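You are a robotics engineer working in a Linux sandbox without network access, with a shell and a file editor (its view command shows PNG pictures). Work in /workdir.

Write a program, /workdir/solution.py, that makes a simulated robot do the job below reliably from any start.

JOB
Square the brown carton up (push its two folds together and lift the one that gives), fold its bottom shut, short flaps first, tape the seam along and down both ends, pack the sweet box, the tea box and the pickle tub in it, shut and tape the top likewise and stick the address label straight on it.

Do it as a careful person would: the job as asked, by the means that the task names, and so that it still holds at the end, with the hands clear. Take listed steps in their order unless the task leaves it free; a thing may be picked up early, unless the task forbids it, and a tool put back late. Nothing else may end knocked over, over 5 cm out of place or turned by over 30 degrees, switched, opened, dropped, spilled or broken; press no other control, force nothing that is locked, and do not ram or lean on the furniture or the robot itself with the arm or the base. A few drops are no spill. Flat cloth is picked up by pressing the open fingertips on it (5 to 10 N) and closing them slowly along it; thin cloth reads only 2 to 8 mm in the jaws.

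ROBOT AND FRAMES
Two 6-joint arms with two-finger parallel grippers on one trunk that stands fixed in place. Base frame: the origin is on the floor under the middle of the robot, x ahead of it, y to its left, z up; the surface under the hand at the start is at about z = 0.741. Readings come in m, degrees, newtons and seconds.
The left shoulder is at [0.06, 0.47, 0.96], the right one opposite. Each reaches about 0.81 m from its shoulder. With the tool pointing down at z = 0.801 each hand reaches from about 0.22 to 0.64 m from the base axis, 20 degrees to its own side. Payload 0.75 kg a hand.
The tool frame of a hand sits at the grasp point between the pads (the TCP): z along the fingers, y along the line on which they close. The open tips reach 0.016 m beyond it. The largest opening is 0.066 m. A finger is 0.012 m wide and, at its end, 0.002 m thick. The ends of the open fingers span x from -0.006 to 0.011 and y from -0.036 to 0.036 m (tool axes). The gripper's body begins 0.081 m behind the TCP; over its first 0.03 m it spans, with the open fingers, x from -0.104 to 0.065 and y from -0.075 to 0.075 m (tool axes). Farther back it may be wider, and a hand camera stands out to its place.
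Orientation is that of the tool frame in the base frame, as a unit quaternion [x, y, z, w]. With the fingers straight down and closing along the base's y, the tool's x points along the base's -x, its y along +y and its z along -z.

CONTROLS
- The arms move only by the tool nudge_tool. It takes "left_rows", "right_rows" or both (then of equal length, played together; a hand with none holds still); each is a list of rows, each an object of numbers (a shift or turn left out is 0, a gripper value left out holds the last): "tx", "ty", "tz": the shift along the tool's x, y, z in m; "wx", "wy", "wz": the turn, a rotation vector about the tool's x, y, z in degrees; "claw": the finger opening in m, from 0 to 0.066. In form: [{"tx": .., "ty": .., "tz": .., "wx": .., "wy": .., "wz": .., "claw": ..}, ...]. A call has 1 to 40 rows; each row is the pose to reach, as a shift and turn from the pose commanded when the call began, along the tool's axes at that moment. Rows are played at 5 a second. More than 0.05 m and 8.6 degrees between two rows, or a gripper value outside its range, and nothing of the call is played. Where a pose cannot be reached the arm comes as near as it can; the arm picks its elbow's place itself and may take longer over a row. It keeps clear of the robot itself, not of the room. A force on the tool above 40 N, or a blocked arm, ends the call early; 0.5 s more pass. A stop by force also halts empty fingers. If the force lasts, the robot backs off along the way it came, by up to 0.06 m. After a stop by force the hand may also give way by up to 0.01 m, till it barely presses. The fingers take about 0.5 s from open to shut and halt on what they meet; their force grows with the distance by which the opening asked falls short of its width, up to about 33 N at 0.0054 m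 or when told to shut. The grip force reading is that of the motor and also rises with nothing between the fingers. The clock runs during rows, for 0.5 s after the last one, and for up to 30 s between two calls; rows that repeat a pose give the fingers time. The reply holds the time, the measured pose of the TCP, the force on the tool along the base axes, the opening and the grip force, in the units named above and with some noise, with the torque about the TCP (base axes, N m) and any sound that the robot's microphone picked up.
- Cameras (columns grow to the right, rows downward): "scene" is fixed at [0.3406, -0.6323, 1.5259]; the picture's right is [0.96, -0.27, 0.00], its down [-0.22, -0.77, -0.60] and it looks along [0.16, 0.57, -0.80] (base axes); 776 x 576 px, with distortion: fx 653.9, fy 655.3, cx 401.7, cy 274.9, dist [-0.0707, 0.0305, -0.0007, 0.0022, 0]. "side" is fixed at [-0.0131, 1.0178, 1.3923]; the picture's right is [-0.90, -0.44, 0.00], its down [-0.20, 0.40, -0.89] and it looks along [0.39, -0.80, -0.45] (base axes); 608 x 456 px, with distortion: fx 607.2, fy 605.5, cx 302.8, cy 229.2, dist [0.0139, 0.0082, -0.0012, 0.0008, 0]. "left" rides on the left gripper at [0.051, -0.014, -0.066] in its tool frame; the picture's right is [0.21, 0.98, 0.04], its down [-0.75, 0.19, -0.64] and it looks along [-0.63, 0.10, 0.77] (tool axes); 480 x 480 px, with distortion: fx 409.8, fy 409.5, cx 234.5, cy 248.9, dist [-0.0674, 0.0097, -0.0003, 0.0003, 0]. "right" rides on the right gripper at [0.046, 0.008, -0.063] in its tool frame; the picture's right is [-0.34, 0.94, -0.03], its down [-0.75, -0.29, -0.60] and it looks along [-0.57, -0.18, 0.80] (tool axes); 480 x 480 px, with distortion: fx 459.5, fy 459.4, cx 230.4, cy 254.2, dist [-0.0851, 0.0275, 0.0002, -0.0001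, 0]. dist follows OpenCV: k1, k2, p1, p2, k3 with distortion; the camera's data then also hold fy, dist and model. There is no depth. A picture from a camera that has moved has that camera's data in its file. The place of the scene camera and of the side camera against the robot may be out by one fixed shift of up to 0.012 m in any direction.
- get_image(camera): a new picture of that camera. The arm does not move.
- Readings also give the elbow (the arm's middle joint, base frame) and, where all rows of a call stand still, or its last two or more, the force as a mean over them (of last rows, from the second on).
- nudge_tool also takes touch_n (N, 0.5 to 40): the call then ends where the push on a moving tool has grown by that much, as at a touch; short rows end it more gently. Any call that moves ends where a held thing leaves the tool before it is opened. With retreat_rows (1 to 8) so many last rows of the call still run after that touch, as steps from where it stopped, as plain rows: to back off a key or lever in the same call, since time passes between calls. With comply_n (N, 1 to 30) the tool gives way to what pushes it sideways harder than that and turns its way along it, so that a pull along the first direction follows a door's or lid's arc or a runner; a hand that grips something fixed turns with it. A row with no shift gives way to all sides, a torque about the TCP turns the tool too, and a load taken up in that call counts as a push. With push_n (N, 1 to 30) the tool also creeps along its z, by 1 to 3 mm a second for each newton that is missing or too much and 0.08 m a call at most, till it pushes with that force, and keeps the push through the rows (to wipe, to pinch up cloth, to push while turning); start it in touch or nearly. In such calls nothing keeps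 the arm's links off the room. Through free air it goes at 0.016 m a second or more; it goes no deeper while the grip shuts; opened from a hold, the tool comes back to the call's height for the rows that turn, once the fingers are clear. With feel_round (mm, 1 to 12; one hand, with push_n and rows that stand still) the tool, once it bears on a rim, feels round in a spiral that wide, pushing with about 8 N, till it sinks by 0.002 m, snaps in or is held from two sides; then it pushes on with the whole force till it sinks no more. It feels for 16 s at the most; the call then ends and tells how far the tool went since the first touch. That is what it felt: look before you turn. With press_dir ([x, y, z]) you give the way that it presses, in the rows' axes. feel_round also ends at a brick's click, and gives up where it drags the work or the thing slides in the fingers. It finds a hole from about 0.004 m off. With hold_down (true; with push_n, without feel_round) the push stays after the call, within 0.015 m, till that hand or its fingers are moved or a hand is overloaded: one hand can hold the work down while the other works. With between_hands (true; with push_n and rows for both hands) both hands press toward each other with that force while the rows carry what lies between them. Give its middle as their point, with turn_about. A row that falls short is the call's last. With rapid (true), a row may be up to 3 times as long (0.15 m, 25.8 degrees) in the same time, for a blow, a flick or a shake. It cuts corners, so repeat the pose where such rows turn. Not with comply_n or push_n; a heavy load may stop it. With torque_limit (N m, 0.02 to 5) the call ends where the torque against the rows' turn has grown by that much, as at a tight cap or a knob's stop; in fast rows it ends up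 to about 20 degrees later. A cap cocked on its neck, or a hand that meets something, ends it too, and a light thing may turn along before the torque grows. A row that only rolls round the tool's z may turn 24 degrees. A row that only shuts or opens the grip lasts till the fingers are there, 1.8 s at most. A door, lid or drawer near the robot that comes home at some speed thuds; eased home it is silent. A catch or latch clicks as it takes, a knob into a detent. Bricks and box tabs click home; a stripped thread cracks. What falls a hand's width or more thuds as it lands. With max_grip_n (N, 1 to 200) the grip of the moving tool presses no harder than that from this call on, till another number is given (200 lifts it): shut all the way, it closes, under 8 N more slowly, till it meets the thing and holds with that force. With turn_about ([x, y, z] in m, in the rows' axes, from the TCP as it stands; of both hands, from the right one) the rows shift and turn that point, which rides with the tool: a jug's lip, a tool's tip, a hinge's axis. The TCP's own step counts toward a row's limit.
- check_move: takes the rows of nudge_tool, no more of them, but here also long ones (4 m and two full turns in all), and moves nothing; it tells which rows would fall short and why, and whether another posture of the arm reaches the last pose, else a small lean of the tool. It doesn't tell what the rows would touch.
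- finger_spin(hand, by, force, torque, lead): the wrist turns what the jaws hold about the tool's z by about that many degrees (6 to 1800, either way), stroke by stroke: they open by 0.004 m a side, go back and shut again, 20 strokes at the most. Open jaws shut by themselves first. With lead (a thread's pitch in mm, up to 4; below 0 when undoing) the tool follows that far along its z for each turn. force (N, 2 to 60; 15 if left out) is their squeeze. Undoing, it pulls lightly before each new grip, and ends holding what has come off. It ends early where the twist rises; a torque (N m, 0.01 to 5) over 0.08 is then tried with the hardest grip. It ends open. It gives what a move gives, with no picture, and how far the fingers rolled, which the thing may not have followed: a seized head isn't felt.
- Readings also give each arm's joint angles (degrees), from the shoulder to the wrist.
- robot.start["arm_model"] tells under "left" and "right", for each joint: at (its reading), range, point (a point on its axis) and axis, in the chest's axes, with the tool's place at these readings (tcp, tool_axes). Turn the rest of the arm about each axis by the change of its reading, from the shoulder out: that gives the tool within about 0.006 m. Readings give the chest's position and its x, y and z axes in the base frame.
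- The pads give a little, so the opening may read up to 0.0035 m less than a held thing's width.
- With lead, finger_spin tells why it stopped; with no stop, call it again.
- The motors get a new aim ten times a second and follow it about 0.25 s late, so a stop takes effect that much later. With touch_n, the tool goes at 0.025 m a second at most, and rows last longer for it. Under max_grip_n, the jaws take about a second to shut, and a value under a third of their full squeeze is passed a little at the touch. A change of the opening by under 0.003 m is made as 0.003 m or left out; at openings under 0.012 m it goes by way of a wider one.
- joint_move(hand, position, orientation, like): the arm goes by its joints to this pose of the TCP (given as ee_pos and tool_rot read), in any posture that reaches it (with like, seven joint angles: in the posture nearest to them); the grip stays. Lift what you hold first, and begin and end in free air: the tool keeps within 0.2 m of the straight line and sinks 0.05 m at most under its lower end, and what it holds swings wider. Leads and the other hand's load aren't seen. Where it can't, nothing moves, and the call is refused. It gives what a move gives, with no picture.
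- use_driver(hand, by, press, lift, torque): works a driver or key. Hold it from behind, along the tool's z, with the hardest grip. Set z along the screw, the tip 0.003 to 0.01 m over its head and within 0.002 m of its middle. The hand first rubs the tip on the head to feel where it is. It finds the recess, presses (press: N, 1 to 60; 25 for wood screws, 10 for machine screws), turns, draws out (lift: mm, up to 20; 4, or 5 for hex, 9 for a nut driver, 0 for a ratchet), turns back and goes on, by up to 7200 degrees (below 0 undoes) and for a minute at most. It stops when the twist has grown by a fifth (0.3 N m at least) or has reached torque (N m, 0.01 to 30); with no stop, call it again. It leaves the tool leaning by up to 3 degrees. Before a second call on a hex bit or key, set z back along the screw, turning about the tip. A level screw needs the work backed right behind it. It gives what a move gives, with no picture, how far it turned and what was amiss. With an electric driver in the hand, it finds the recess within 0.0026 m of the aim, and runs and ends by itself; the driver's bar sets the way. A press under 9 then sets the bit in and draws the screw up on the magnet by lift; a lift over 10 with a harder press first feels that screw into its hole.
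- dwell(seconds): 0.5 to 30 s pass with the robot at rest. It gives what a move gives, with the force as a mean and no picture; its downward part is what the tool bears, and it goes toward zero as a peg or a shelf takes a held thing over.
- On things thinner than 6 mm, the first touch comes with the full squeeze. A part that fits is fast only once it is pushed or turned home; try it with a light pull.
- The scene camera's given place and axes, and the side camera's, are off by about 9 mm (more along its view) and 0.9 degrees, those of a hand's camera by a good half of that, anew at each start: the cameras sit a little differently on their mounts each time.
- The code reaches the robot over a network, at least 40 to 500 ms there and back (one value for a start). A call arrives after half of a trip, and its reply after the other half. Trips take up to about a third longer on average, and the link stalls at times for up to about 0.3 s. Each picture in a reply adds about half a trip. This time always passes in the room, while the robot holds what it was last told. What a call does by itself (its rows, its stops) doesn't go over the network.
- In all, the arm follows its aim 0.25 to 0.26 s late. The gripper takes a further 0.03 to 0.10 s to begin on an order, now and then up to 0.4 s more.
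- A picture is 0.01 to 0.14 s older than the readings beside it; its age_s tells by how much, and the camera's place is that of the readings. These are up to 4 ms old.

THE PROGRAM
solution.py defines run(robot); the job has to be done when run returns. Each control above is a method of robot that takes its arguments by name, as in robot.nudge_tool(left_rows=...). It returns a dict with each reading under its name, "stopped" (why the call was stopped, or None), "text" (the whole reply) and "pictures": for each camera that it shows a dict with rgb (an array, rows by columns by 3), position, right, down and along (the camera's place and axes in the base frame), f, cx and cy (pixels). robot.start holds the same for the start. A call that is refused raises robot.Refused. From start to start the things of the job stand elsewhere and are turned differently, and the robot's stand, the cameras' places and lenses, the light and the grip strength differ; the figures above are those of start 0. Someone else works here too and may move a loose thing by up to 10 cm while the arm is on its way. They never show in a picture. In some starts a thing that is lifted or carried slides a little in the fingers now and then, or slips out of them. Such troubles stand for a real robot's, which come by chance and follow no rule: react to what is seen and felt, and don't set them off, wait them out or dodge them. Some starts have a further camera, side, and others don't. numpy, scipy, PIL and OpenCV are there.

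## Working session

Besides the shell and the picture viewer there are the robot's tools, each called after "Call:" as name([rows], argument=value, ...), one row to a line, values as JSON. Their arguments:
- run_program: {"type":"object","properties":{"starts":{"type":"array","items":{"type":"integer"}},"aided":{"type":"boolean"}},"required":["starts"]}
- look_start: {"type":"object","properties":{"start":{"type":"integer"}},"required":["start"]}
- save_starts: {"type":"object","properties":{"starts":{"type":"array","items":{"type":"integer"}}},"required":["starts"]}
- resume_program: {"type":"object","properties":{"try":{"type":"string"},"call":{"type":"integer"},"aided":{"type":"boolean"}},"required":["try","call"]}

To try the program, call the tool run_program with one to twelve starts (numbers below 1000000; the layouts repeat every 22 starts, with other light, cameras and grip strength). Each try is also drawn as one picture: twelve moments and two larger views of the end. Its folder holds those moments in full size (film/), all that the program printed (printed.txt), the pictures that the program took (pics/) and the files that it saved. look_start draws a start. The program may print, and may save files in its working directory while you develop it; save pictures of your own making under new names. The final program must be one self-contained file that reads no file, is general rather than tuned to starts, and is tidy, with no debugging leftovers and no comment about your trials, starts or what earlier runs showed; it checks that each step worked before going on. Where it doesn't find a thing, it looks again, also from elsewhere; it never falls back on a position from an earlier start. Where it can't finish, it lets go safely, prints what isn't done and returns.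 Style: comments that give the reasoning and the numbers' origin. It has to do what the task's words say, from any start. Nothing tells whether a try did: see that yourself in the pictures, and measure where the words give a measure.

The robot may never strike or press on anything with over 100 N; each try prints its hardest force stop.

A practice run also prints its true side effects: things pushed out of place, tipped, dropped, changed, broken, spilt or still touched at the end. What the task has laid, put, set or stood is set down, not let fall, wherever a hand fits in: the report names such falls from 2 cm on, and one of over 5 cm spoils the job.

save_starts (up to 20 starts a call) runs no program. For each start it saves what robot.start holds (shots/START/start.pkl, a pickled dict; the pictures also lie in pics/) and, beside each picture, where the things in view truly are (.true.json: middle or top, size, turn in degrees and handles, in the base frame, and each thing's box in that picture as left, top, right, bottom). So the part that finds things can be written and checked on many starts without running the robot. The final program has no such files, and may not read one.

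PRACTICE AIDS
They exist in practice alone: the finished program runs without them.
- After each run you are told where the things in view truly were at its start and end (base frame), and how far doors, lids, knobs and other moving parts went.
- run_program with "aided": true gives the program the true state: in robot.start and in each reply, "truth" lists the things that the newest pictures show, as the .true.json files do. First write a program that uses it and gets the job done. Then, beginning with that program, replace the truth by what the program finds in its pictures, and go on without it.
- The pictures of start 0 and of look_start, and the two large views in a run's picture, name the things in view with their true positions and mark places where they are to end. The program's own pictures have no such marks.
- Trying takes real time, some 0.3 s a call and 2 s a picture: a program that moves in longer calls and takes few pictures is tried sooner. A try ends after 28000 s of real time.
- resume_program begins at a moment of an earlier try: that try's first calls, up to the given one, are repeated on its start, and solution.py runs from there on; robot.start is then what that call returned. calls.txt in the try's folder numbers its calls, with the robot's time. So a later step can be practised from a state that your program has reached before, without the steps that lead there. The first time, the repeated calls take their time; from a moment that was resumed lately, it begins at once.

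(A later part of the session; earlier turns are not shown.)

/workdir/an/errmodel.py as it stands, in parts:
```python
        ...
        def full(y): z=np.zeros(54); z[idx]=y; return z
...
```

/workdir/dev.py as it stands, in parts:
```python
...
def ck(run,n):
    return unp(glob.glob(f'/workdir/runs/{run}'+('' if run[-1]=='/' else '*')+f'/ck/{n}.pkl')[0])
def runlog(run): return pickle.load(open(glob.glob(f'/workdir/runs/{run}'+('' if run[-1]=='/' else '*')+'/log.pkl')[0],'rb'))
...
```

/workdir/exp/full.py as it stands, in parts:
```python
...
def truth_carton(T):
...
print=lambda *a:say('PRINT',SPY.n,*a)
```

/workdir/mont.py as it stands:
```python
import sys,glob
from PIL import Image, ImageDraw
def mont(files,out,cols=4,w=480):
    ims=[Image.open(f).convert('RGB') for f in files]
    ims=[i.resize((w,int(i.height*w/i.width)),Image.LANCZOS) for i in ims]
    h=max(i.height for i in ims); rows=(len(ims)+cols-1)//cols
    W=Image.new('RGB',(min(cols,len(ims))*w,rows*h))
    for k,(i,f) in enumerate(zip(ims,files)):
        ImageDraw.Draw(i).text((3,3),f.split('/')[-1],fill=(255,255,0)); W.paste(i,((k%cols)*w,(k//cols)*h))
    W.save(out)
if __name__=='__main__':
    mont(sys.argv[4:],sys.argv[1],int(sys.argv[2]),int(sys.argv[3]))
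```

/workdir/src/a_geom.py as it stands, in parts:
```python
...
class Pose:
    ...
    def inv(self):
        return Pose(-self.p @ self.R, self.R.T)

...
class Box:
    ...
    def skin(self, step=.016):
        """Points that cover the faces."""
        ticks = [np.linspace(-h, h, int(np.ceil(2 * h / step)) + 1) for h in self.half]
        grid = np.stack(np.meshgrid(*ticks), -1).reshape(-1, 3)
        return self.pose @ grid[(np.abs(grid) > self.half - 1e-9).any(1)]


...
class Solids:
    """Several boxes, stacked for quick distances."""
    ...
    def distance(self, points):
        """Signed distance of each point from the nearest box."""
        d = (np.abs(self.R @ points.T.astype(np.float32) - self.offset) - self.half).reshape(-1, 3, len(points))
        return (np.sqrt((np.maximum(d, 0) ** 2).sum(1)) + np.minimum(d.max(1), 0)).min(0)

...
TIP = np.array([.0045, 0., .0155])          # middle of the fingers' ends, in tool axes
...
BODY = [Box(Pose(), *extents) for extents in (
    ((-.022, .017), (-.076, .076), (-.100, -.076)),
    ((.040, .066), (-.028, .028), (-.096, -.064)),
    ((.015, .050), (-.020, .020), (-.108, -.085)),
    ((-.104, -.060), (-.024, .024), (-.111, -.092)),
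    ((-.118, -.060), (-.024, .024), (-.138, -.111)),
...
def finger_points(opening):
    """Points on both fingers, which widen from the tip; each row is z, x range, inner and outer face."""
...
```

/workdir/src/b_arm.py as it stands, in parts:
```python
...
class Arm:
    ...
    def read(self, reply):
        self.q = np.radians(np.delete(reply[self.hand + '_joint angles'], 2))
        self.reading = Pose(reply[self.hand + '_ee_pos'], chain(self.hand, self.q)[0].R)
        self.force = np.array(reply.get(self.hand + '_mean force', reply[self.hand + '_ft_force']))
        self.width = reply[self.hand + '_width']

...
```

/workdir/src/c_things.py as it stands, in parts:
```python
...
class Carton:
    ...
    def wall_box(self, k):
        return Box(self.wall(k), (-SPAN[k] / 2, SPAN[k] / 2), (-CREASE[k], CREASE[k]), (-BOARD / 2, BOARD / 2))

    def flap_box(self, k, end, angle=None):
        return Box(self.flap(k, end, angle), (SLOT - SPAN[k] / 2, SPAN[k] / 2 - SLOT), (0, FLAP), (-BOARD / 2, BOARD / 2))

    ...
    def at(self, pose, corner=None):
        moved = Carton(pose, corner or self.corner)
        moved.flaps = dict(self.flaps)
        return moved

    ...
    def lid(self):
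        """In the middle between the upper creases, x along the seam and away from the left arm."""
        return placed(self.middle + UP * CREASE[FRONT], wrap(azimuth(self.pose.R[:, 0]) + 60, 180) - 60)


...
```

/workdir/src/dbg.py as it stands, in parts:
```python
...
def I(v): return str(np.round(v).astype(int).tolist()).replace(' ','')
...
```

View /workdir/v/m.png

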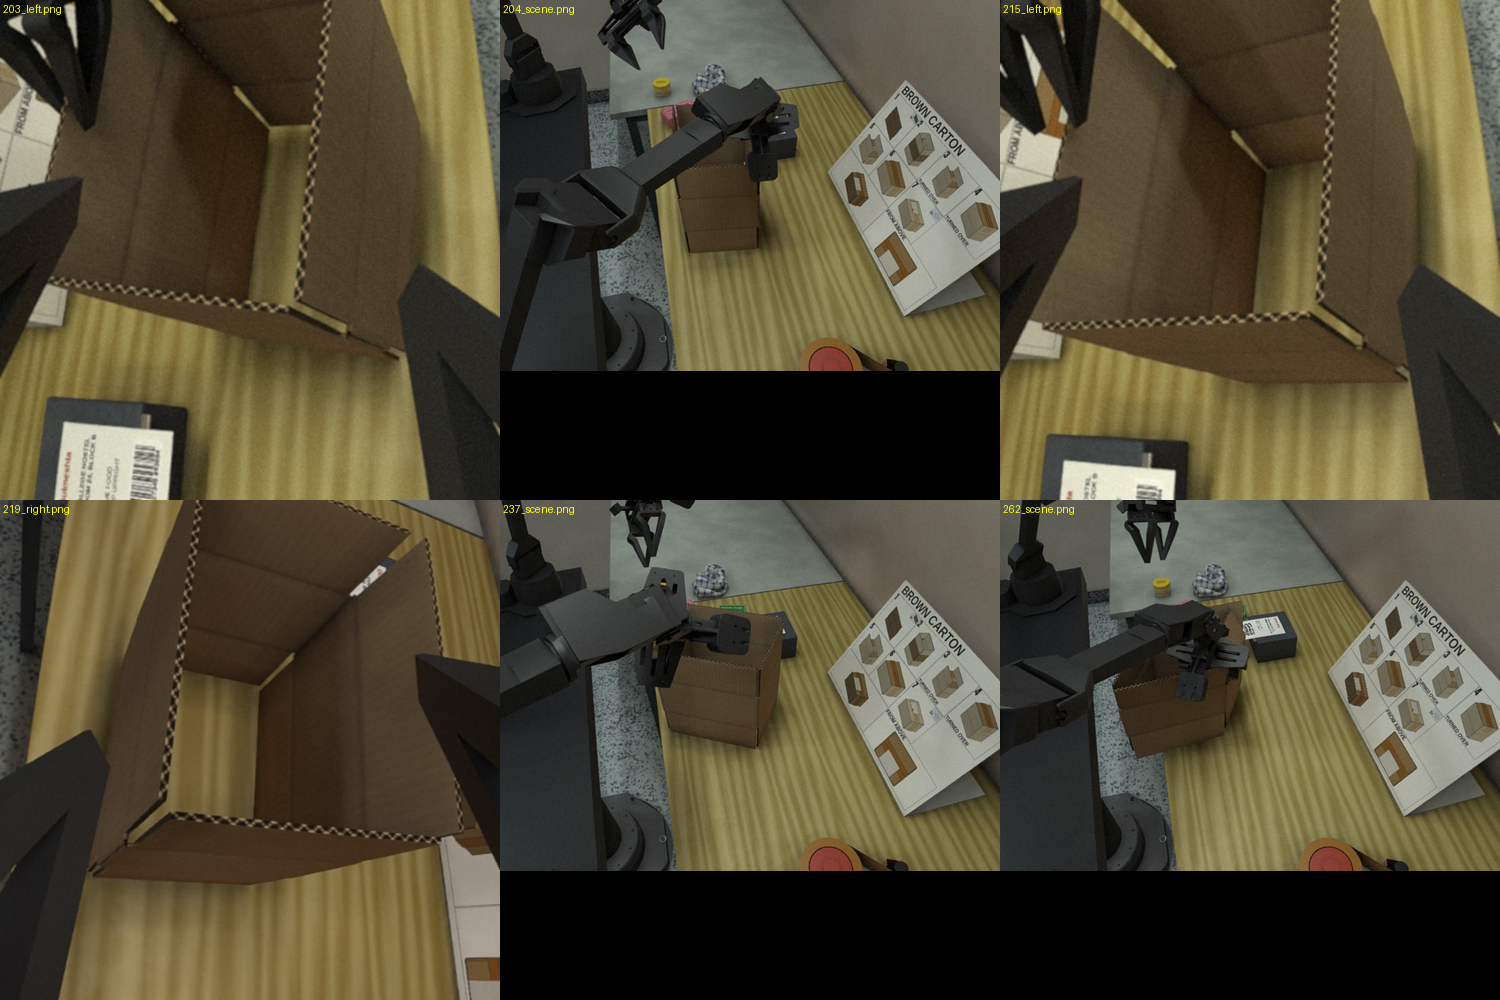

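```bash
cd /workdir && cat near.py; cat dev.py | cut -c1-200; cat src/c_things.py | sed -n 1,110p
```

```text
"""near.py RUN n hand : which part of the hand is near which part of the carton (start-0 calibration)"""
import sys,glob,os
os.makedirs('/tmp/mock',exist_ok=True); D=os.path.abspath(glob.glob(f'runs/{sys.argv[1]}*')[0]); src=''.join(open(f).read() for f in sorted(glob.glob('src/[a-z]_*.py'))+['src/dbg.py']); os.chdir('/tmp/mock'); exec(src)
LL=pickle.load(open(D+'/log.pkl','rb'))
class RB: start={}; Refused=None
SPY=Spy(RB)
for e in LL:
    if e['n']<=int(sys.argv[2]) and 'left_ee_pos' in e['reply']: SPY.eat(e['reply'],'start',{}); last=e
class B: things={}
c=true_carton(B,False); a=Arm(sys.argv[3]); a.errors=last['errors'][sys.argv[3]=='right']; a.read(last['reply']); P=a.pose
parts={f'flap{k,e}':c.flap_box(k,e) for k,e in c.flaps}; parts.update({f'wall{k}':c.wall_box(k) for k in range(4)})
out=[]
for n,bx in parts.items():
    for j,pts in enumerate([x.skin(.004) for x in BODY]+[finger_points(round(a.width,3))]):
        d=Solids([bx]).distance(P@pts); out.append((d.min(),n,j,I(pts[d.argmin()]*1e3)))
for o in sorted(out)[:6]: print(round(o[0]*1e3,1),*o[1:])
print('tip in carton',I((P@TIP-c.middle)@c.pose.R*1e3))
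n=-P.R[2]; top=(c.flap(BACK,BOTTOM)@[0,.05,-.002])[2]
print('n',n.round(2),'support',round((P.p[2]-top)*1e3,1),'shell',round(max(n@[x,0,15.5] for x in(-1,10)),1),'pad',round(max(n@[x,0,16] for x in(-6,6)),1))
"""from dev import * : loads the sources into this namespace (offline analysis)"""
import sys,glob,os
_src=''.join(open(f).read() for f in sorted(glob.glob('/workdir/src/[a-z]_*.py'))+['/workdir/src/dbg.py'])
_cwd=os.getcwd(); os.makedirs('/tmp/mock',exist_ok=True); os.chdir('/tmp/mock'); exec(compile(_src,'src','exec')); os.chdir(_cwd)
def ck(run,n):
    return unp(glob.glob(f'/workdir/runs/{run}'+('' if run[-1]=='/' else '*')+f'/ck/{n}.pkl')[0])
def runlog(run): return pickle.load(open(glob.glob(f'/workdir/runs/{run}'+('' if run[-1]=='/' else '*')+'/log.pkl')[0],'rb'))
say=print
import json
def truth(n):
    T={}
    for f in glob.glob(f'/workdir/shots/{n}/pics/*.true.json'):
        for t in json.load(open(f))['things']: T[t['name']]=t
    return T
def shot(n): return pickle.load(open(f'/workdir/shots/{n}/start.pkl','rb'))
LAY=pickle.load(open('/workdir/an/lay.pkl','rb'))
class Rb:
    def __init__(s,start): s.start=start
def views_of(run,upto=10**9):
    """body and the Views of a run"""
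    L=runlog(run); b=Body(Rb(L[0]['reply'])); V=[]
    for e in L[1:upto]:
        if e['kind']=='get_image':
            (c,p),=e['reply']['pictures'].items(); v=View(p,b,getattr(b,c,None)); v.n=e['n']; v.truth={t['name']:t for t in e['reply'].get('truth') or []}; V.append(v)
        else: b.note(e['reply'])
    return b,V
def shot_view(n):
    s=shot(n); b=Body(Rb(s)); return b,View(s['pictures']['scene'],b)
def mont(ims,cols,w,name='/workdir/v/a.png'):
    ims=[cv2.resize(i,(w,int(w*i.shape[0]/i.shape[1])),interpolation=cv2.INTER_AREA) for i in ims]; h=max(i.shape[0] for i in ims)
    ims=[np.pad(i,((0,h-i.shape[0]),(0,0),(0,0))) for i in ims]; ims+=[ims[0]*0]*(-len(ims)%cols)
    cv2.imwrite(name,np.vstack([np.hstack(ims[i:i+cols]) for i in range(0,len(ims),cols)])[...,::-1])
np.set_printoptions(precision=2,suppress=True,linewidth=200)
def job_view(run,n,L=None):
    """the Job as it was before picture n, and that picture's View"""
    L=L or {e['n']:e for e in runlog(run)}; m=n
    while not glob.glob(f'/workdir/runs/{run}'+('' if run[-1]=='/' else '*')+f'/ck/{m}.pkl'):
        m-=1; assert m>0
    job=ck(run,m)[2]; (c,p),=L[n]['reply']['pictures'].items(); v=View(p,job.body,getattr(job.body,c,None)); v.truth={t['name']:t for t in L[n]['reply'].get('truth') or []}
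    return job,v


# ======================================================================== the things

# The carton is a stock size: inside length and width, board, flap length, gap beside a flap.
LENGTH, WIDTH, BOARD, FLAP, SLOT = .21, .15, .004, .075, .0035
FRONT, RIGHT, BACK, LEFT = range(4)
BOTTOM, TOP = -1, 1
SPAN = (LENGTH, WIDTH, LENGTH, WIDTH)
CREASE = (.0505, .0465, .0505, .0465)       # from mid-height; the short flaps fold under the long ones
END = LENGTH / 2 + BOARD                    # outside of an end wall, from the middle
LID = CREASE[FRONT] + BOARD / 2             # outside of the shut top or bottom


class Carton:
    """The carton's shape. Its pose is in the middle of the front wall's inside, the wall that
    lies on the table at first: x to the right, y to the carton's top, z into the carton."""

    def __init__(self, pose, corner=2.):
        self.pose, self.corner = pose, corner           # corner: 2 degrees when flat, 90 when square
        self.flaps = {(k, end): 0. for k in range(4) for end in (BOTTOM, TOP)}

    def edge(self, k):
        """The middle of the crease at which wall k begins."""
        side = WIDTH * np.array([cosd(self.corner), 0, sind(self.corner)])
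        return self.pose @ (EX * LENGTH * (.5 if k % 4 in (1, 2) else -.5) + side * (k % 4 > 1))

    @property
    def middle(self):
        return (self.edge(0) + self.edge(2)) / 2

    def wall(self, k):
        """x along the wall, y to the top, z inward."""
        a, b, y = self.edge(k), self.edge(k + 1), self.pose.R[:, 1]
        x = unit(b - a)
        z = np.cross(x, y)
        return Pose((a + b) / 2 - z * BOARD / 2, np.column_stack([x, y, z]))

    def flap(self, k, end, angle=None):
        """x along the crease, y from there along the flap, z to its inner side."""
        angle = self.flaps[k, end] if angle is None else angle
        return self.wall(k) @ Pose((0, end * CREASE[k], 0), np.diag([end, end, 1.]) @ rot(EX, angle))

    def wall_box(self, k):
        return Box(self.wall(k), (-SPAN[k] / 2, SPAN[k] / 2), (-CREASE[k], CREASE[k]), (-BOARD / 2, BOARD / 2))

    def flap_box(self, k, end, angle=None):
        return Box(self.flap(k, end, angle), (SLOT - SPAN[k] / 2, SPAN[k] / 2 - SLOT), (0, FLAP), (-BOARD / 2, BOARD / 2))

    def boxes(self, without=()):
        return ([self.wall_box(k) for k in range(4) if k not in without]
                + [self.flap_box(*key) for key in self.flaps if key not in without])

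    def at(self, pose, corner=None):
        moved = Carton(pose, corner or self.corner)
        moved.flaps = dict(self.flaps)
        return moved

    @property
    def upper(self):
        return TOP if self.pose.R[2, 1] > 0 else BOTTOM

    def facing(self, direction):
        """The upper flap on that side."""
        return min(range(4), key=lambda k: self.wall(k).R[:, 2] @ direction), self.upper

    @property
    def lid(self):
        """In the middle between the upper creases, x along the seam and away from the left arm."""
        return placed(self.middle + UP * CREASE[FRONT], wrap(azimuth(self.pose.R[:, 0]) + 60, 180) - 60)


def standing(spot, corner=90., upper=BOTTOM):
    """The carton on its open top flaps or on its shut bottom, with its middle over the spot and its seam along the spot's x."""
    along = spot.R[:, 0]
    carton = Carton(Pose(R=np.column_stack([along, upper * UP, np.cross(along, upper * UP)])), corner)
    carton.pose = carton.pose.shifted(spot.p + UP * (LID if upper == TOP else CREASE[FRONT] + FLAP) - carton.middle)
    if upper == TOP:
        carton.flaps.update({(k, BOTTOM): 90. for k in range(4)})
    return carton


def block(x, y, z):
    return np.array(list(itertools.product(x, y, z)))


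def disc(centre, radius):
    return np.array([centre + radius * heading(a) for a in range(0, 360, 12)])


def drum(pose, radius, z):
    """A cylinder as four boxes."""
    return [Box(pose @ placed((0, 0, 0), a), (-.96 * radius, .96 * radius), (-.38 * radius, .38 * radius), z) for a in (0, 45, 90, 135)]


class Thing:
    """A loose thing, known by its colour. Its pose lies on the table under its middle."""

    period = 360.               # the turn after which it looks the same
    size_doubt = .003           # how far its size may be from the usual one
    roughness = .0028           # and its outline from the simple shape
    faint = 0                   # so many of its corners may not show in its colour

    def __init__(self, name, colour, size):
        self.name, self.colour, self.size, self.pose = name, colour, np.array(size), None
        corners = self.corners(self.size)
        self.area, self.middle = size[0] * size[1], (corners.min(0) + corners.max(0)) / 2

    def boxes(self, pose=None):
        x, y, z = self.size
```

```bash
cd /workdir && sed -n 95,300p src/a_geom.py
```

```text
    def __init__(self, p=(0., 0., 0.), R=np.eye(3)):
        self.p, self.R = np.array(p, float), np.array(R, float)

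    def __matmul__(self, other):
        if isinstance(other, Pose):
            return Pose(self.p + self.R @ other.p, self.R @ other.R)
        return np.asarray(other, float) @ self.R.T + self.p

    def inv(self):
        return Pose(-self.p @ self.R, self.R.T)

    def shifted(self, v):
        return Pose(self.p + v, self.R)

    def back(self, distance):
        """Drawn back along its own z."""
        return self.shifted(-distance * self.R[:, 2])

    def turned(self, axis, deg, about):
        R = rot(axis, deg)
        return Pose(about + R @ (self.p - about), R @ self.R)

    def toward(self, other, share):
        return Pose(self.p + share * (other.p - self.p), self.R @ from_vec(share * to_vec(self.R.T @ other.R)))

    def angle_to(self, other):
        return float(np.degrees(np.arccos(np.clip((np.sum(self.R * other.R) - 1) / 2, -1, 1))))


def placed(p, yaw):
    return Pose(p, rot(UP, yaw))


def between(poses, step, turn):
    """The poses, filled in so that no two neighbours differ by more than step (m) and turn (degrees)."""
    out = [poses[0]]
    for a, b in zip(poses, poses[1:]):
        n = int(np.ceil(max(norm(b.p - a.p) / step, a.angle_to(b) / turn, 1.) - 1e-6))
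        out += [a.toward(b, k / n) for k in range(1, n)] + [b]
    return out


class Box:
    """A block, given by its extents along the axes of a pose."""

    def __init__(self, pose, x, y, z):
        low, high = np.sort([x, y, z], axis=1).T
        self.pose, self.half = Pose(pose @ ((low + high) / 2), pose.R), (high - low) / 2

    def moved(self, pose):
        return Box(pose @ self.pose, *zip(-self.half, self.half))

    def skin(self, step=.016):
        """Points that cover the faces."""
        ticks = [np.linspace(-h, h, int(np.ceil(2 * h / step)) + 1) for h in self.half]
        grid = np.stack(np.meshgrid(*ticks), -1).reshape(-1, 3)
        return self.pose @ grid[(np.abs(grid) > self.half - 1e-9).any(1)]


def skin_of(boxes):
    return np.concatenate([b.skin(.025) for b in boxes]) if boxes else None


class Solids:
    """Several boxes, stacked for quick distances."""

    def __init__(self, boxes):
        self.R = np.concatenate([b.pose.R.T for b in boxes]).astype(np.float32)
        self.offset = np.concatenate([b.pose.p @ b.pose.R for b in boxes]).astype(np.float32)[:, None]
        self.half = np.concatenate([b.half for b in boxes]).astype(np.float32)[:, None]

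    def distance(self, points):
        """Signed distance of each point from the nearest box."""
        d = (np.abs(self.R @ points.T.astype(np.float32) - self.offset) - self.half).reshape(-1, 3, len(points))
        return (np.sqrt((np.maximum(d, 0) ** 2).sum(1)) + np.minimum(d.max(1), 0)).min(0)

    def hide(self, eye, points, grown=0.):
        """Whether a box, grown by so much, lies between the eye and each point."""
        start, half = self.R @ eye[:, None] - self.offset, self.half + grown
        way = self.R @ (points - eye).T + 1e-12
        a, b = ((s * half - start) / way for s in (-1, 1))
        enter, leave = np.minimum(a, b).reshape(-1, 3, len(points)).max(1), np.maximum(a, b).reshape(-1, 3, len(points)).min(1)
        return ((enter < leave) & (enter > 0) & (enter < 1)).any(0)


# ======================================================================== the robot's build

# Link lengths and joint ranges are those of robot.start["arm_model"]. The three wrist axes meet in
# one point, so the joint angles for a pose follow in closed form.
SIDE = {'left': 1., 'right': -1.}
UPPER_ARM, FOREARM, HAND = np.hypot(.3, .06), .3, .2
CRANK = np.arctan2(.06, .3)
JOINT_LOW = np.radians([-175, -104, 2, -175, -105, -175])
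JOINT_HIGH = np.radians([175, 70, 178, 175, 126, 175])
OPEN = .066
TIP = np.array([.0045, 0., .0155])          # middle of the fingers' ends, in tool axes

# The gripper's body in tool axes, measured in pictures: rail, camera, its bracket, the housing on
# the other side (two steps), its bracket, motor, wrist.
BODY = [Box(Pose(), *extents) for extents in (
    ((-.022, .017), (-.076, .076), (-.100, -.076)),
    ((.040, .066), (-.028, .028), (-.096, -.064)),
    ((.015, .050), (-.020, .020), (-.108, -.085)),
    ((-.104, -.060), (-.024, .024), (-.111, -.092)),
    ((-.118, -.060), (-.024, .024), (-.138, -.111)),
    ((-.062, -.020), (-.015, .015), (-.138, -.110)),
    ((-.040, .020), (-.036, .036), (-.138, -.100)),
    ((-.030, .030), (-.040, .040), (-.225, -.138)))]
# A finger as three steps: x range, thickness, z range.
FINGER = (((-.008, .014), .010, (-.003, .016)), ((-.015, .018), .018, (-.021, -.003)), ((-.023, .021), .026, (-.076, -.021)))
TRUNK = [Box(Pose(), (-.4, .18), (-.6, .6), (.77, .835))] + [
    Box(Pose((.06, y, 0.)), (-.06, .06), (-.06, .06), (.83, .98)) for y in (-.47, .47)]


def shoulder(hand):
    return np.array([.06, .47 * SIDE[hand], .96])


def turn_y(a):
    c, s = np.cos(a), np.sin(a)
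    return np.array([[c, 0, s], [0, 1, 0], [-s, 0, c]])


def turn_z(a):
    c, s = np.cos(a), np.sin(a)
    return np.array([[c, -s, 0], [s, c, 0], [0, 0, 1]])


def chain(hand, q):
    """The tool's pose, and a point on each joint's axis with that axis."""
    s, base = -SIDE[hand], shoulder(hand)
    waist = turn_z(s * q[0])
    elbow = base + waist @ turn_y(q[1]) @ [.06, 0, .3]
    fore = waist @ turn_y(q[1] + q[2])
    wrist = elbow + FOREARM * fore[:, 2]
    rolled = fore @ turn_z(s * q[3])
    R = rolled @ turn_y(q[4]) @ turn_z(s * q[5])
    return (Pose(wrist + HAND * R[:, 2], R), np.array([base, base, elbow, wrist, wrist, wrist]),
            np.array([s * UP, waist[:, 1], waist[:, 1], s * fore[:, 2], rolled[:, 1], s * R[:, 2]]))


def inverse(hand, pose, flip):
    """Joint angles for a pose, elbow up, with the wrist bent one way or (flip) the other."""
    s, w = -SIDE[hand], pose.p - HAND * pose.R[:, 2] - shoulder(hand)
    d = norm(w)
    if not .1 < d < UPPER_ARM + FOREARM - 1e-3:
        return None
    waist, slant = np.arctan2(w[1], w[0]), np.arctan2(np.hypot(w[0], w[1]), w[2])
    q1 = slant - np.arccos((UPPER_ARM ** 2 + d * d - FOREARM ** 2) / (2 * UPPER_ARM * d)) - CRANK
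    q2 = slant + np.arccos((FOREARM ** 2 + d * d - UPPER_ARM ** 2) / (2 * FOREARM * d)) - q1
    M = (turn_z(waist) @ turn_y(q1 + q2)).T @ pose.R
    k = -1. if flip else 1.
    return np.array([s * waist, q1, q2, s * np.arctan2(k * M[1, 2], k * M[0, 2]),
                     k * np.arccos(np.clip(M[2, 2], -1, 1)), s * np.arctan2(k * M[2, 1], -k * M[2, 0])])


def with_tip(point, R, tip=TIP):
    """The tool's pose that puts a point of the fingers at `point`."""
    return Pose(point - R @ tip, R)


@lru_cache(maxsize=None)
def finger_points(opening):
    """Points on both fingers, which widen from the tip; each row is z, x range, inner and outer face."""
    shape = np.array([[.0155, -.001, .010, 0, .002], [-.040, -.023, .021, .002, .026], [-.076, -.023, .021, .004, .026]])
    points = []
    for z in (.0155, .008, 0, -.01, -.02, -.03, -.04, -.055, -.07):
        x0, x1, y0, y1 = (np.interp(-z, -shape[:, 0], shape[:, k]) for k in range(1, 5))
        points += [(x, s * (opening / 2 + y), z) for x in (x0, (x0 + x1) / 2, x1) for y in (y0, y1) for s in (-1, 1)]
    return np.array(points)


BODY_POINTS = np.concatenate([box.skin(.022) for box in BODY])
LINK_RADIUS = .036


def link_points(joints):
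    """Points along the forearm and the outer half of the upper arm."""
    t = np.linspace(0, 1, 11)[:, None]
    return np.concatenate([joints[2] + t * (joints[3] - joints[2]), joints[2] + t[1:6] * (joints[1] - joints[2])])


def arm_boxes(hand, q, opening):
    tool, joints, axes = chain(hand, q)
    boxes = [b.moved(tool) for b in BODY]
    boxes += [Box(tool, x, (s * opening / 2, s * (opening / 2 + thick)), z) for s in (-1, 1) for x, thick, z in FINGER]
    for a, b in ((joints[1], joints[2]), (joints[2], joints[3])):
        boxes.append(Box(Pose(a, axes_zx(b - a, axes[1])), (-.04, .04), (-.035, .035), (0, norm(b - a) + .02)))
    return boxes


def gravity_torques(hand, q):
    """What the joints bear (N m), with the links as three point masses."""
    tool, joints, axes = chain(hand, q)
    torques = np.zeros(6)
    for mass, centre, n in ((.8, joints[1] + .7 * (joints[2] - joints[1]), 2),
                            (.7, joints[2] + .6 * (joints[3] - joints[2]), 3), (.8, tool @ [-.012, 0, -.115], 6)):
        torques[:n] += (np.cross(centre - joints[:n], -9.81 * mass * UP) * axes[:n]).sum(1)
    return torques


def push_torques(hand, q, force, at):
    """The joints' torques for a force at a point of the tool."""
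    tool, joints, axes = chain(hand, q)
    return (np.cross(tool @ at - joints, force) * axes).sum(1)
```

```bash
cd /workdir && cat > an/near.py <<'E'
"""./py an/near.py RUN/ n hand : parts of the hand near parts of the true carton"""
from dev import *
exec(open('/workdir/exp/full.py').read().split('def merged')[0])
run=sys.argv[1]; L={e['n']:e for e in runlog(run)}
for n in map(int,sys.argv[2].split(',')):
  job=ck(run,n)[2]; t=truth_carton({t['name']:t for t in L[n]['reply']['truth']}); t.flaps={k:np.nan_to_num(v) for k,v in t.flaps.items()}; c=t.at(job.G.inv()@t.pose)
  for hand in sys.argv[3:]:
    a=getattr(job.body,hand); P=a.pose; N='FRBL'
    parts={f'flap{N[k]}':c.flap_box(k,e) for k,e in c.flaps if e==c.upper}; parts.update({f'wall{N[k]}':c.wall_box(k) for k in range(4)}); out=[]
    F=finger_points(round(a.width,3)).reshape(9,-1,3); F=np.concatenate([F[:-1]+(F[1:]-F[:-1])*s for s in(0,.25,.5,.75)]).reshape(-1,3)
    for name,bx in parts.items():
        for j,pts in enumerate([x.skin(.004) for x in BODY]+[F[F[:,1]>0],F[F[:,1]<0]]):
            d=Solids([bx]).distance(P@pts); out.append((d.min(),name,j,I(pts[d.argmin()]*1e3),I(c.lid.inv()@(P@pts[d.argmin()])*1e3)))
    print(n,hand,'corner',round(c.corner),'tip',I(c.lid.inv()@(P@TIP)*1e3),'aim',I(c.lid.inv()@(a.aim@TIP)*1e3),'z',I(P.R[:,2]@c.lid.R*100),'F',I(a.force@c.lid.R),'|',' ; '.join(f'{o[0]*1e3:.0f} '+' '.join(map(str,o[1:])) for o in sorted(out)[:4] if o[0]<.012))
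E
./py an/near.py 067_start1/ 168,169 left right; ./py an/near.py 067_start13/ 207,208 left right;  ./py an/near.py 067_start16/ 205 left; ./py an/near.py 067_start1/ 216,217 left right
```

```text
168 left corner 79 tip [-140,25,56] aim [-140,25,53] z [85,1,-53] F [2,1,2] | 
168 right corner 79 tip [1,77,56] aim [-1,75,51] z [-58,0,-81] F [6,-4,4] | -1 flapB 9 [-1,-2,16] [5,75,52] ; -0 flapB 8 [10,2,16] [-4,78,59]
169 left corner 95 tip [-86,31,27] aim [-69,10,-12] z [87,9,-48] F [-10,-3,22] | 2 flapL 8 [-1,34,16] [-86,-3,22] ; 2 flapB 9 [15,-46,-10] [-108,75,50] ; 4 flapL 9 [-1,-32,16] [-92,64,23]
169 right corner 95 tip [-19,80,55] aim [-29,63,52] z [-58,0,-82] F [7,2,3] | -2 flapB 9 [-1,-2,16] [-14,78,52] ; 0 flapB 8 [10,2,16] [-23,81,59]
207 left corner 87 tip [-152,36,48] aim [-150,36,48] z [85,-4,-53] F [-2,-10,0] | 
207 right corner 87 tip [-13,78,55] aim [-14,78,46] z [-59,1,-81] F [7,-6,3] | -2 flapB 9 [10,-1,16] [-17,77,59] ; -0 flapB 8 [-1,1,16] [-9,79,52]
208 left corner 99 tip [-109,40,43] aim [-79,10,-12] z [87,9,-48] F [-12,-3,23] | -0 flapL 9 [10,-33,14] [-110,73,52] ; 1 flapB 9 [11,-37,10] [-113,77,54] ; 1 flapL 8 [10,33,16] [-105,7,46]
208 right corner 99 tip [-22,81,54] aim [-42,58,53] z [-57,2,-82] F [7,2,1] | -1 flapB 9 [-1,-2,16] [-18,79,51] ; -0 flapB 8 [13,2,0] [-20,83,72]
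205 left corner 94 tip [-82,33,30] aim [-68,12,-11] z [87,8,-48] F [-10,-7,20] | -1 flapB 9 [16,-47,-12] [-105,78,54] ; 0 flapL 8 [-1,34,16] [-82,-1,25] ; 2 flapL 9 [-1,-32,16] [-88,66,26]
216 left corner 88 tip [-70,107,62] aim [-71,107,63] z [65,-24,-72] F [7,-4,0] | 
216 right corner 88 tip [1,-12,-14] aim [-3,-16,-26] z [0,22,-98] F [3,1,10] | 0 flapL 9 [-1,-35,16] [-34,-17,-15] ; 0 flapR 8 [-1,35,16] [36,-18,-15]
217 left corner 87 tip [-59,90,-11] aim [-62,88,-21] z [48,-16,-86] F [-6,12,6] | -0 flapB 9 [-23,-26,-40] [-72,66,50] ; 4 wallB 9 [-5,-6,6] [-58,83,1] ; 4 flapB 0 [-14,-40,-76] [-101,61,76] ; 10 wallB 8 [-2,0,14] [-55,89,-7]
217 right corner 87 tip [-8,22,-23] aim [-8,22,-27] z [5,18,-98] F [0,-2,5] | -2 flapF 3 [-88,-24,-96] [-68,-75,69] ; -2 flapB 1 [66,12,-68] [20,59,71] ; -0 flapR 8 [13,41,0] [33,13,-7] ; 1 flapL 9 [-1,-34,16] [-42,29,-23]
```

```bash
cd /workdir
grep -v "^== CK" runs/067_start3/log.txt | sed -n '/taping the bottom/,$p' | cut -c1-200 | head -32; cat an/roller.py | head -20
```

```text
-- taping the bottom
REFUSED joint_move it found no way there; nothing moved
TEXT 244 ['heard: rip']
TEXT 246 ['heard: rip, rip']
TEXT 252 ['heard: rip, rip, rip, rip']
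TEXT 253 ['heard: rip']
TEXT 255 ['heard: rip']
TEXT 256 ['heard: rip']
TEXT 257 ['heard: snap']
track #278 v3 0s share 0.57 moved [-1,-3,1] -0 corner 90 flaps [] | ERR [1,2,0] -0.2 true corner 90 tilt 0 flaps []
taped 285 False [6,6,5,5,5,5,5,5,5,5,5,5,5] [_,7,7,7,7,7,6,6,6,6,5,4,2] [2,0,-1,_,_,_,_,_,_,_,_,_,_] | [7,7,6,6] | [2,2,2,2] |
confirm #289 tape gun True ERR [-2,-4] 1
REFUSED joint_move it found no way there; nothing moved
TEXT 305 ['heard: rip']
TEXT 306 ['heard: rip']
PRINT 308 the tape does not run along the seam
TEXT 313 ['heard: snap']
track #328 v3 0s share 0.56 moved [0,0,0] 0 corner 90 flaps [] | ERR [1,2,0] -0.1 true corner 90 tilt 0 flaps []
taped 335 False [6,6,6,5,6,5,5,5,5,5,5,5,5] [_,7,7,7,7,7,7,7,6,6,5,4,2] [4,0,0,_,_,_,_,_,_,_,_,_,_] | [7,7,6,7] | [1,2,2,2] |
REFUSED joint_move it found no way there; nothing moved
TEXT 355 ['heard: rip']
PRINT 358 the tape does not run along the seam
TEXT 363 ['heard: snap']
track #378 v3 0s share 0.57 moved [0,0,0] -0 corner 90 flaps [] | ERR [1,2,0] -0.1 true corner 90 tilt 0 flaps []
taped 385 False [6,6,6,6,5,5,5,5,5,5,5,5,4] [_,7,7,7,7,7,6,6,6,6,5,3,2] [3,0,0,_,_,_,_,_,_,_,_,_,_] | [7,7,6,6] | [2,2,2,2] |
TEXT 404 ['heard: rip']
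TEXT 405 ['heard: rip']
PRINT 407 the tape does not run along the seam
TEXT 412 ['heard: snap']
track #427 v3 0s share 0.61 moved [0,-1,0] -0 corner 90 flaps [] | ERR [1,2,0] -0.2 true corner 90 tilt 0 flaps []
taped 434 False [6,6,5,6,5,5,5,5,5,5,5,5,5] [_,7,7,7,7,6,7,6,6,5,5,3,2] [1,0,0,_,_,_,_,_,_,_,_,_,_] | [7,6,6,6] | [2,2,2,2] |
EXC 434 Failed('the tape does not cover the seam and both ends') tape | ["raise Failed('the tape does not cover the seam and both ends')"] 
"""roller in lid axes: ./py an/roller.py RUN a b"""
from dev import *
run,a,b=sys.argv[1],int(sys.argv[2]),int(sys.argv[3]); L={e['n']:e for e in runlog(run)}
for n in range(a,b+1):
    if L[n]['kind']=='get_image' or 'right_rows' not in L[n]['kw']: continue
    _,_,job=ck(run,n); lid=job.bench.carton.lid; R=job.right; g=R.pose@GUN_HOLD.inv(); ga=R.aim@GUN_HOLD.inv(); T={t['name']:t for t in L[n]['reply'].get('truth') or []}
    sl=lambda g:round(np.degrees(np.arctan2(*((lid.R.T@g.R[:,0])[[2,0]]*[-1,1]))))
    t=T.get('red tape gun'); c=T.get('brown carton')
    print(n,'roller',I(lid.inv()@g@ROLLER*1e3),sl(g),'aim',I(lid.inv()@ga@ROLLER*1e3),sl(ga),'F',I(lid.R.T@R.force),'true-pred',t and I(lid.R.T@(job.G.inv()@np.array(t['centre'])-g@[0,0,.029])*1e3),c and I(np.array(c['centre'])*1e3),L[n]['reply'].get('heard') or '')
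```

```bash
cd /workdir && sed -n '/def look_at\|def watch/,$p' src/e_find.py; grep -n "    def " src/e_find.py src/d_sight.py
```

```text
    def watch(self, arms, shift=.015, corners=None, flaps=None):
        """Find the carton with the scene camera and those of the given arms; failing that, from other sides and farther round."""
        for distance, swerve, dip in ((.36, 0, 55), (.42, 30, 50), (.5, -20, 60)):
            views = []
            for arm in arms:
                with suppress(NoRoom):
                    views.append(self.sight.look(arm, self.carton.middle + .02 * UP, distance, swerve, dip))
            if self.track(views + self.sight.overview(), shift, corners, flaps):
                return self.carton
            shift = min(4 * shift, .11)
        raise Failed('the carton is not to be seen as it should be')

    def taped(self):
        """Whether no bare spot is to be seen along the seam or down its ends. Tape is much yellower than the card beside it."""
        lid, views = self.carton.lid, []
        for arm, end, swerve in ((self.body.left, -1, 15), (self.body.right, 1, -55)):
            with suppress(NoRoom):
                views.append(self.sight.look(arm, lid @ [end * .08, 0, -.01], .3, swerve, 42))
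        views += self.sight.overview()
        faces = [(UP, block(np.linspace(-.09, .09, 13), (0,), (BOARD / 2 + .001,)))]
        faces += [(end * EX, block((end * (END + .001),), (0,), (-.013, -.02, -.027, -.034))) for end in (-1, 1)]
        for normal, spots in faces:
            rows, seen = [lid @ (spots + EY * y) for y in (0, -.05, .05)], [np.full(len(spots), np.nan)]
            for view in views:
                if unit(view.pose.p - rows[0].mean(0)) @ lid.R @ normal > .2:
                    on, *beside = (np.where(view.sees(row), view.tones_at(view.pixels(row))[:, 1:].sum(1), np.nan) for row in rows)
                    seen.append(on - np.fmin(*beside))
            self.contrast = getattr(self, 'contrast', []) + [seen[1:]]
            if (np.fmax.reduce(seen) < .2).any():
                return False
        return True

    def find_flat(self):
        """A first, rough sight of the flat carton."""
        middle = np.array([.43, -.16, TABLE])
        for arm, distance in ((None, 0), (self.body.right, .55), (self.body.left, .55), (self.body.right, .45)):
            with suppress(NoRoom):
                view = self.sight.look(arm, middle - .06 * EY, distance, 0, 70) if arm else self.sight.picture()
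                if sighting := flat_in_view(view, [*middle[:2], -90], (6, 7, 5)):
                    return sighting[0]
        raise Failed('the carton is nowhere to be seen')

    def survey(self):
        """Look at the flat carton from many sides, calibrate the robot on it, and find everything else."""
        body, sight = self.body, self.sight
        # Until the things are known, the hands keep above the low ones and before the leaflet.
        body.things = {'table': [Box(Pose(), (.15, 1.2), (-1, 1), (.6, .84))], 'leaflet': [Box(Pose(), (.5, 1.2), (-1, .1), (.6, 1.02))]}
        for attempt in range(3):
            overviews, guess, views = [sight.picture()], self.find_flat(), []
            middle = placed((*guess[:2], TABLE), guess[2]) @ [WIDTH / 2, 0, 0]
            body.things['leaflet'] = [Box(Pose(), (middle[0] + .17, 1.2), (-1, .1), (.6, 1.02))]
            for arm, targets in ((body.left, [(.42, .3, TABLE)]), (body.right, [middle - .33 * EY])):
                with suppress(NoRoom):
                    overviews += [sight.look(arm, np.array(target), .5, 0, 75) for target in targets]
            for arm in (body.right, body.left):
                overviews.append(sight.picture())
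                for swerve, dip, roll in SURVEY[::1 if arm.q[5] > 0 else -1]:
                    with suppress(NoRoom):
                        views.append(sight.look(arm, middle, .38 + .03 * attempt, swerve, dip, roll))
                with suppress(NoRoom):
                    overviews.append(sight.look(arm, middle + [.03, .3 * SIDE[arm.hand], 0], .48, 0, 62))
            views += [view for view in overviews if not view.arm] + [sight.picture()]
            if calibrated := calibrate(body, views, guess):
                return self.find_things(*calibrated, overviews)
        raise Failed('the pictures of the flat carton do not agree')

    def find_things(self, x, good, overviews):
        body, sight = self.body, self.sight
        for arm in body.arms:
            arm.take_stock()
        views = list(dict.fromkeys(good + [view for view in overviews if any(view.arm is other.arm for other in good)]))
        for view in views:
            view.place()
        self.height = x[3]
        self.enter_carton(Carton(placed((x[0], x[1], x[3] + BOARD), x[2])))
        self.find_furniture(views, x)
        sight.learn_colours(views, np.concatenate([b.pose @ (block((-.6, 0, .6), (-.6, 0, .6), (1,)) * b.half) for b in flat_top(x)]),
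                            self.table @ block(np.arange(.02, .45, .013), np.arange(-.5, -.02, .03), (0,)))
        self.seek(self.gun, body.right, views)
        for thing in (self.label, *self.goods):
            self.seek(thing, body.left, views)
        self.find_room(views)

    def find_room(self, views):
        """Note the places where goods can wait: on the table, and on the counter beside it where that is seen to be bare."""
        cell, shape, views = .01, (50, 42), [view for view in views if view.arm]
        for target, roll in (((.22, .12, 0), 180), ((.1, .25, 0), 110), ((.28, .28, 0), 250)):
            with suppress(NoRoom):
                views.append(self.sight.look(self.body.left, self.table @ target, .45, 0, 75, roll))
        corner = self.table @ Pose((0, .025, 0))
        grid = corner @ (block(*map(range, shape), (0,)) * cell)
        seen, bare = np.zeros((2, *shape), np.uint8)
        for view in views:
            light = np.where(view.sees(grid, margin=0), view.tones_at(view.pixels(grid))[:, 0], 0).reshape(shape).astype(np.float32)
            least, most = (limit(light, np.ones((3, 3))) for limit in (cv2.erode, cv2.dilate))
            seen |= least > 0
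            bare |= (least > 4.1) & (most - least < .15)
        clutter = cv2.connectedComponentsWithStats(seen & ~bare)[2][1:, :4] * cell
        self.body.things['counter'] = [Box(corner, (x, x + deep), (y, y + wide), (0, .05)) for y, x, wide, deep in clutter]
        self.places = np.concatenate([self.table @ block(np.arange(.05, .4, .025), np.arange(-.5, -.05, .025), (0,)),
                                      grid[cv2.erode(bare, np.ones((13, 13)), borderValue=0).ravel() > 0][::5]])

    def find_furniture(self, views, flat):
        """The table's near and left edges, and the leaflet that stands behind the carton."""
        def find(shape, guess, counts, looks):
            spans = (.03, .03, 5, 0)
            x = scan(views, shape, around([*guess, self.height], spans, (*counts, 1)), spans, looks)
            return polish(views, shape, x, spans, looks)[0]

        x = find(table_top, (.26, .37, 0), (5, 7, 3), warm)
        self.table = placed((x[0], x[1], self.height), x[2])
        self.body.things['table'] = [Box(Pose(), (.1, 1.3), (-1.2, 1), (.6, self.height))]
        # Things lie on the counter to the left, too.
        self.body.things['counter'] = [Box(self.table, (0, .7), (-.01, .5), (0, .055))]
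        x = find(leaflet_sheet, (flat[0] + .25, flat[1] - .09, 0), (5, 8, 5), pale)
        foot = placed((x[0], x[1], self.height), x[2])
        self.body.things['leaflet'] = [Box(foot @ Pose(R=rot(EY, -62)), (0, .3), (-.212, .212), (-.16, .002))]
src/e_find.py:47:    def shape(z):
src/e_find.py:53:    def misses(z):
src/e_find.py:71:    def __init__(self, body):
src/e_find.py:79:    def enter(self, thing, pose):
src/e_find.py:83:    def enter_carton(self, carton):
src/e_find.py:88:    def patches(self, thing, views):
src/e_find.py:95:    def fit(self, thing, patches, guess, doubt):
src/e_find.py:97:        def corners(x):
src/e_find.py:111:    def spot(self, thing, views):
src/e_find.py:115:        def support(middle):
src/e_find.py:130:    def confirm(self, thing, view):
src/e_find.py:137:    def seek(self, thing, arm, views=()):
src/e_find.py:153:    def track(self, views, shift=.015, corners=None, flaps=None):
src/e_find.py:159:        def carton_at(x):
src/e_find.py:165:        def shape(x):
src/e_find.py:168:        def best(seeds, spans, count, only):
src/e_find.py:185:    def watch(self, arms, shift=.015, corners=None, flaps=None):
src/e_find.py:197:    def taped(self):
src/e_find.py:217:    def find_flat(self):
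src/e_find.py:227:    def survey(self):
src/e_find.py:251:    def find_things(self, x, good, overviews):
src/e_find.py:268:    def find_room(self, views):
src/e_find.py:287:    def find_furniture(self, views, flat):
src/e_find.py:289:        def find(shape, guess, counts, looks):
src/d_sight.py:12:    def __init__(self, picture, body, arm=None):
src/d_sight.py:25:    def place(self):
src/d_sight.py:31:    def pixels(self, points):
src/d_sight.py:40:    def ground(self, pixels, height):
src/d_sight.py:46:    def tones_at(self, pixels):
src/d_sight.py:51:    def sees(self, points, boxes=(), margin=.003):
src/d_sight.py:83:    def __init__(self, view, plates, reach, looks=warm, only=None):
src/d_sight.py:112:    def points(self, plates):
src/d_sight.py:116:    def shifts(self, plates):
src/d_sight.py:119:    def match(self):
src/d_sight.py:127:    def misses(self, plates):
src/d_sight.py:130:    def hits(self, plates):
src/d_sight.py:133:    def share(self, plates):
src/d_sight.py:160:    def best(places, spans, keep):
src/d_sight.py:179:        def misses(change):
src/d_sight.py:205:    def misses(change):
src/d_sight.py:226:    def __init__(self, body):
src/d_sight.py:232:    def picture(self, arm=None):
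src/d_sight.py:239:    def overview(self):
src/d_sight.py:243:    def look(self, arm, target, distance, swerve=0., dip=60., roll=None):
src/d_sight.py:260:    def learn_colours(self, views, card, wood):
src/d_sight.py:262:        def tones(view, points):
src/d_sight.py:270:    def coloured(self, view, colour):
src/d_sight.py:290:    def patches(self, view, colour, height):
```

```bash
cd /workdir && ls runs/067_start3/p | tr '\n' ' ' | tail -c 500; ls runs/067_start16/p | tr '\n' ' ' | tail -c 300; python3 mont.py v/m.png 2 640 runs/067_start3/p/28[0-4]_*.png runs/067_start16/p/33[0-3]_*.png; ./py an/roller.py 067_start3/ 241 259 | cut -c1-150
```

```text
.png 188_right.png 189_scene.png 204_left.png 205_scene.png 215_right.png 216_scene.png 226_right.png 227_scene.png 231_right.png 273_left.png 277_right.png 278_scene.png 281_left.png 284_right.png 285_scene.png 289_right.png 323_left.png 327_right.png 328_scene.png 331_left.png 334_right.png 335_scene.png 339_right.png 373_left.png 377_right.png 378_scene.png 381_left.png 384_right.png 385_scene.png 389_right.png 422_left.png 426_right.png 427_scene.png 430_left.png 433_right.png 434_scene.png 9_left.png 233_right.png 234_scene.png 250_left.png 251_scene.png 261_right.png 262_scene.png 274_right.png 275_scene.png 279_right.png 322_left.png 326_right.png 327_scene.png 330_left.png 333_right.png 334_scene.png 352_left.png 356_right.png 357_scene.png 369_left.png 373_right.png 374_scene.png 241 roller [133,-7,-53] 100 aim [133,-6,-52] 100 F [11,12,-3] true-pred [-2,1,-2] [376,-136,873] 
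242 roller [133,-7,-53] 100 aim [133,-6,-52] 100 F [7,7,-4] true-pred [-2,0,-2] [376,-136,873] 
243 roller [106,1,-47] 101 aim [70,12,-44] 103 F [14,8,-4] true-pred [1,1,-2] [376,-136,873] 
244 roller [107,1,1] 100 aim [69,14,2] 103 F [-3,-11,-10] true-pred [1,1,-2] [376,-136,873] rip
245 roller [109,0,29] 90 aim [109,1,31] 90 F [9,11,1] true-pred [-2,1,-5] [376,-136,873] 
246 roller [27,6,21] 86 aim [20,-2,-5] 87 F [5,5,9] true-pred [-1,1,-4] [376,-136,873] rip, rip
247 roller [30,6,20] 86 aim [40,-8,-9] 86 F [0,5,11] true-pred [-2,1,-4] [376,-136,873] 
252 roller [-98,-2,12] 44 aim [-112,-6,-10] 46 F [3,-5,3] true-pred [2,0,-1] [374,-139,873] rip, rip, rip, rip
253 roller [-111,-3,10] 38 aim [-121,-6,-8] 40 F [5,-6,1] true-pred [2,0,-1] [374,-139,873] rip
254 roller [-134,0,3] 21 aim [-134,0,2] 21 F [4,-5,-3] true-pred [2,1,-2] [374,-139,873] 
255 roller [-120,0,-14] 21 aim [-87,-5,-16] 19 F [-8,0,0] true-pred [4,1,-5] [374,-139,873] rip
256 roller [-119,0,-45] 20 aim [-86,-5,-45] 19 F [-9,0,-1] true-pred [5,2,-5] [374,-139,873] rip
257 roller [-108,2,-42] 45 aim [-81,-3,-42] 44 F [-10,7,-3] true-pred [2,1,-8] [374,-139,873] snap
258 roller [-167,-2,-22] 50 aim [-166,0,-20] 50 F [-1,2,-8] true-pred [1,1,-9] [374,-139,873] 
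```

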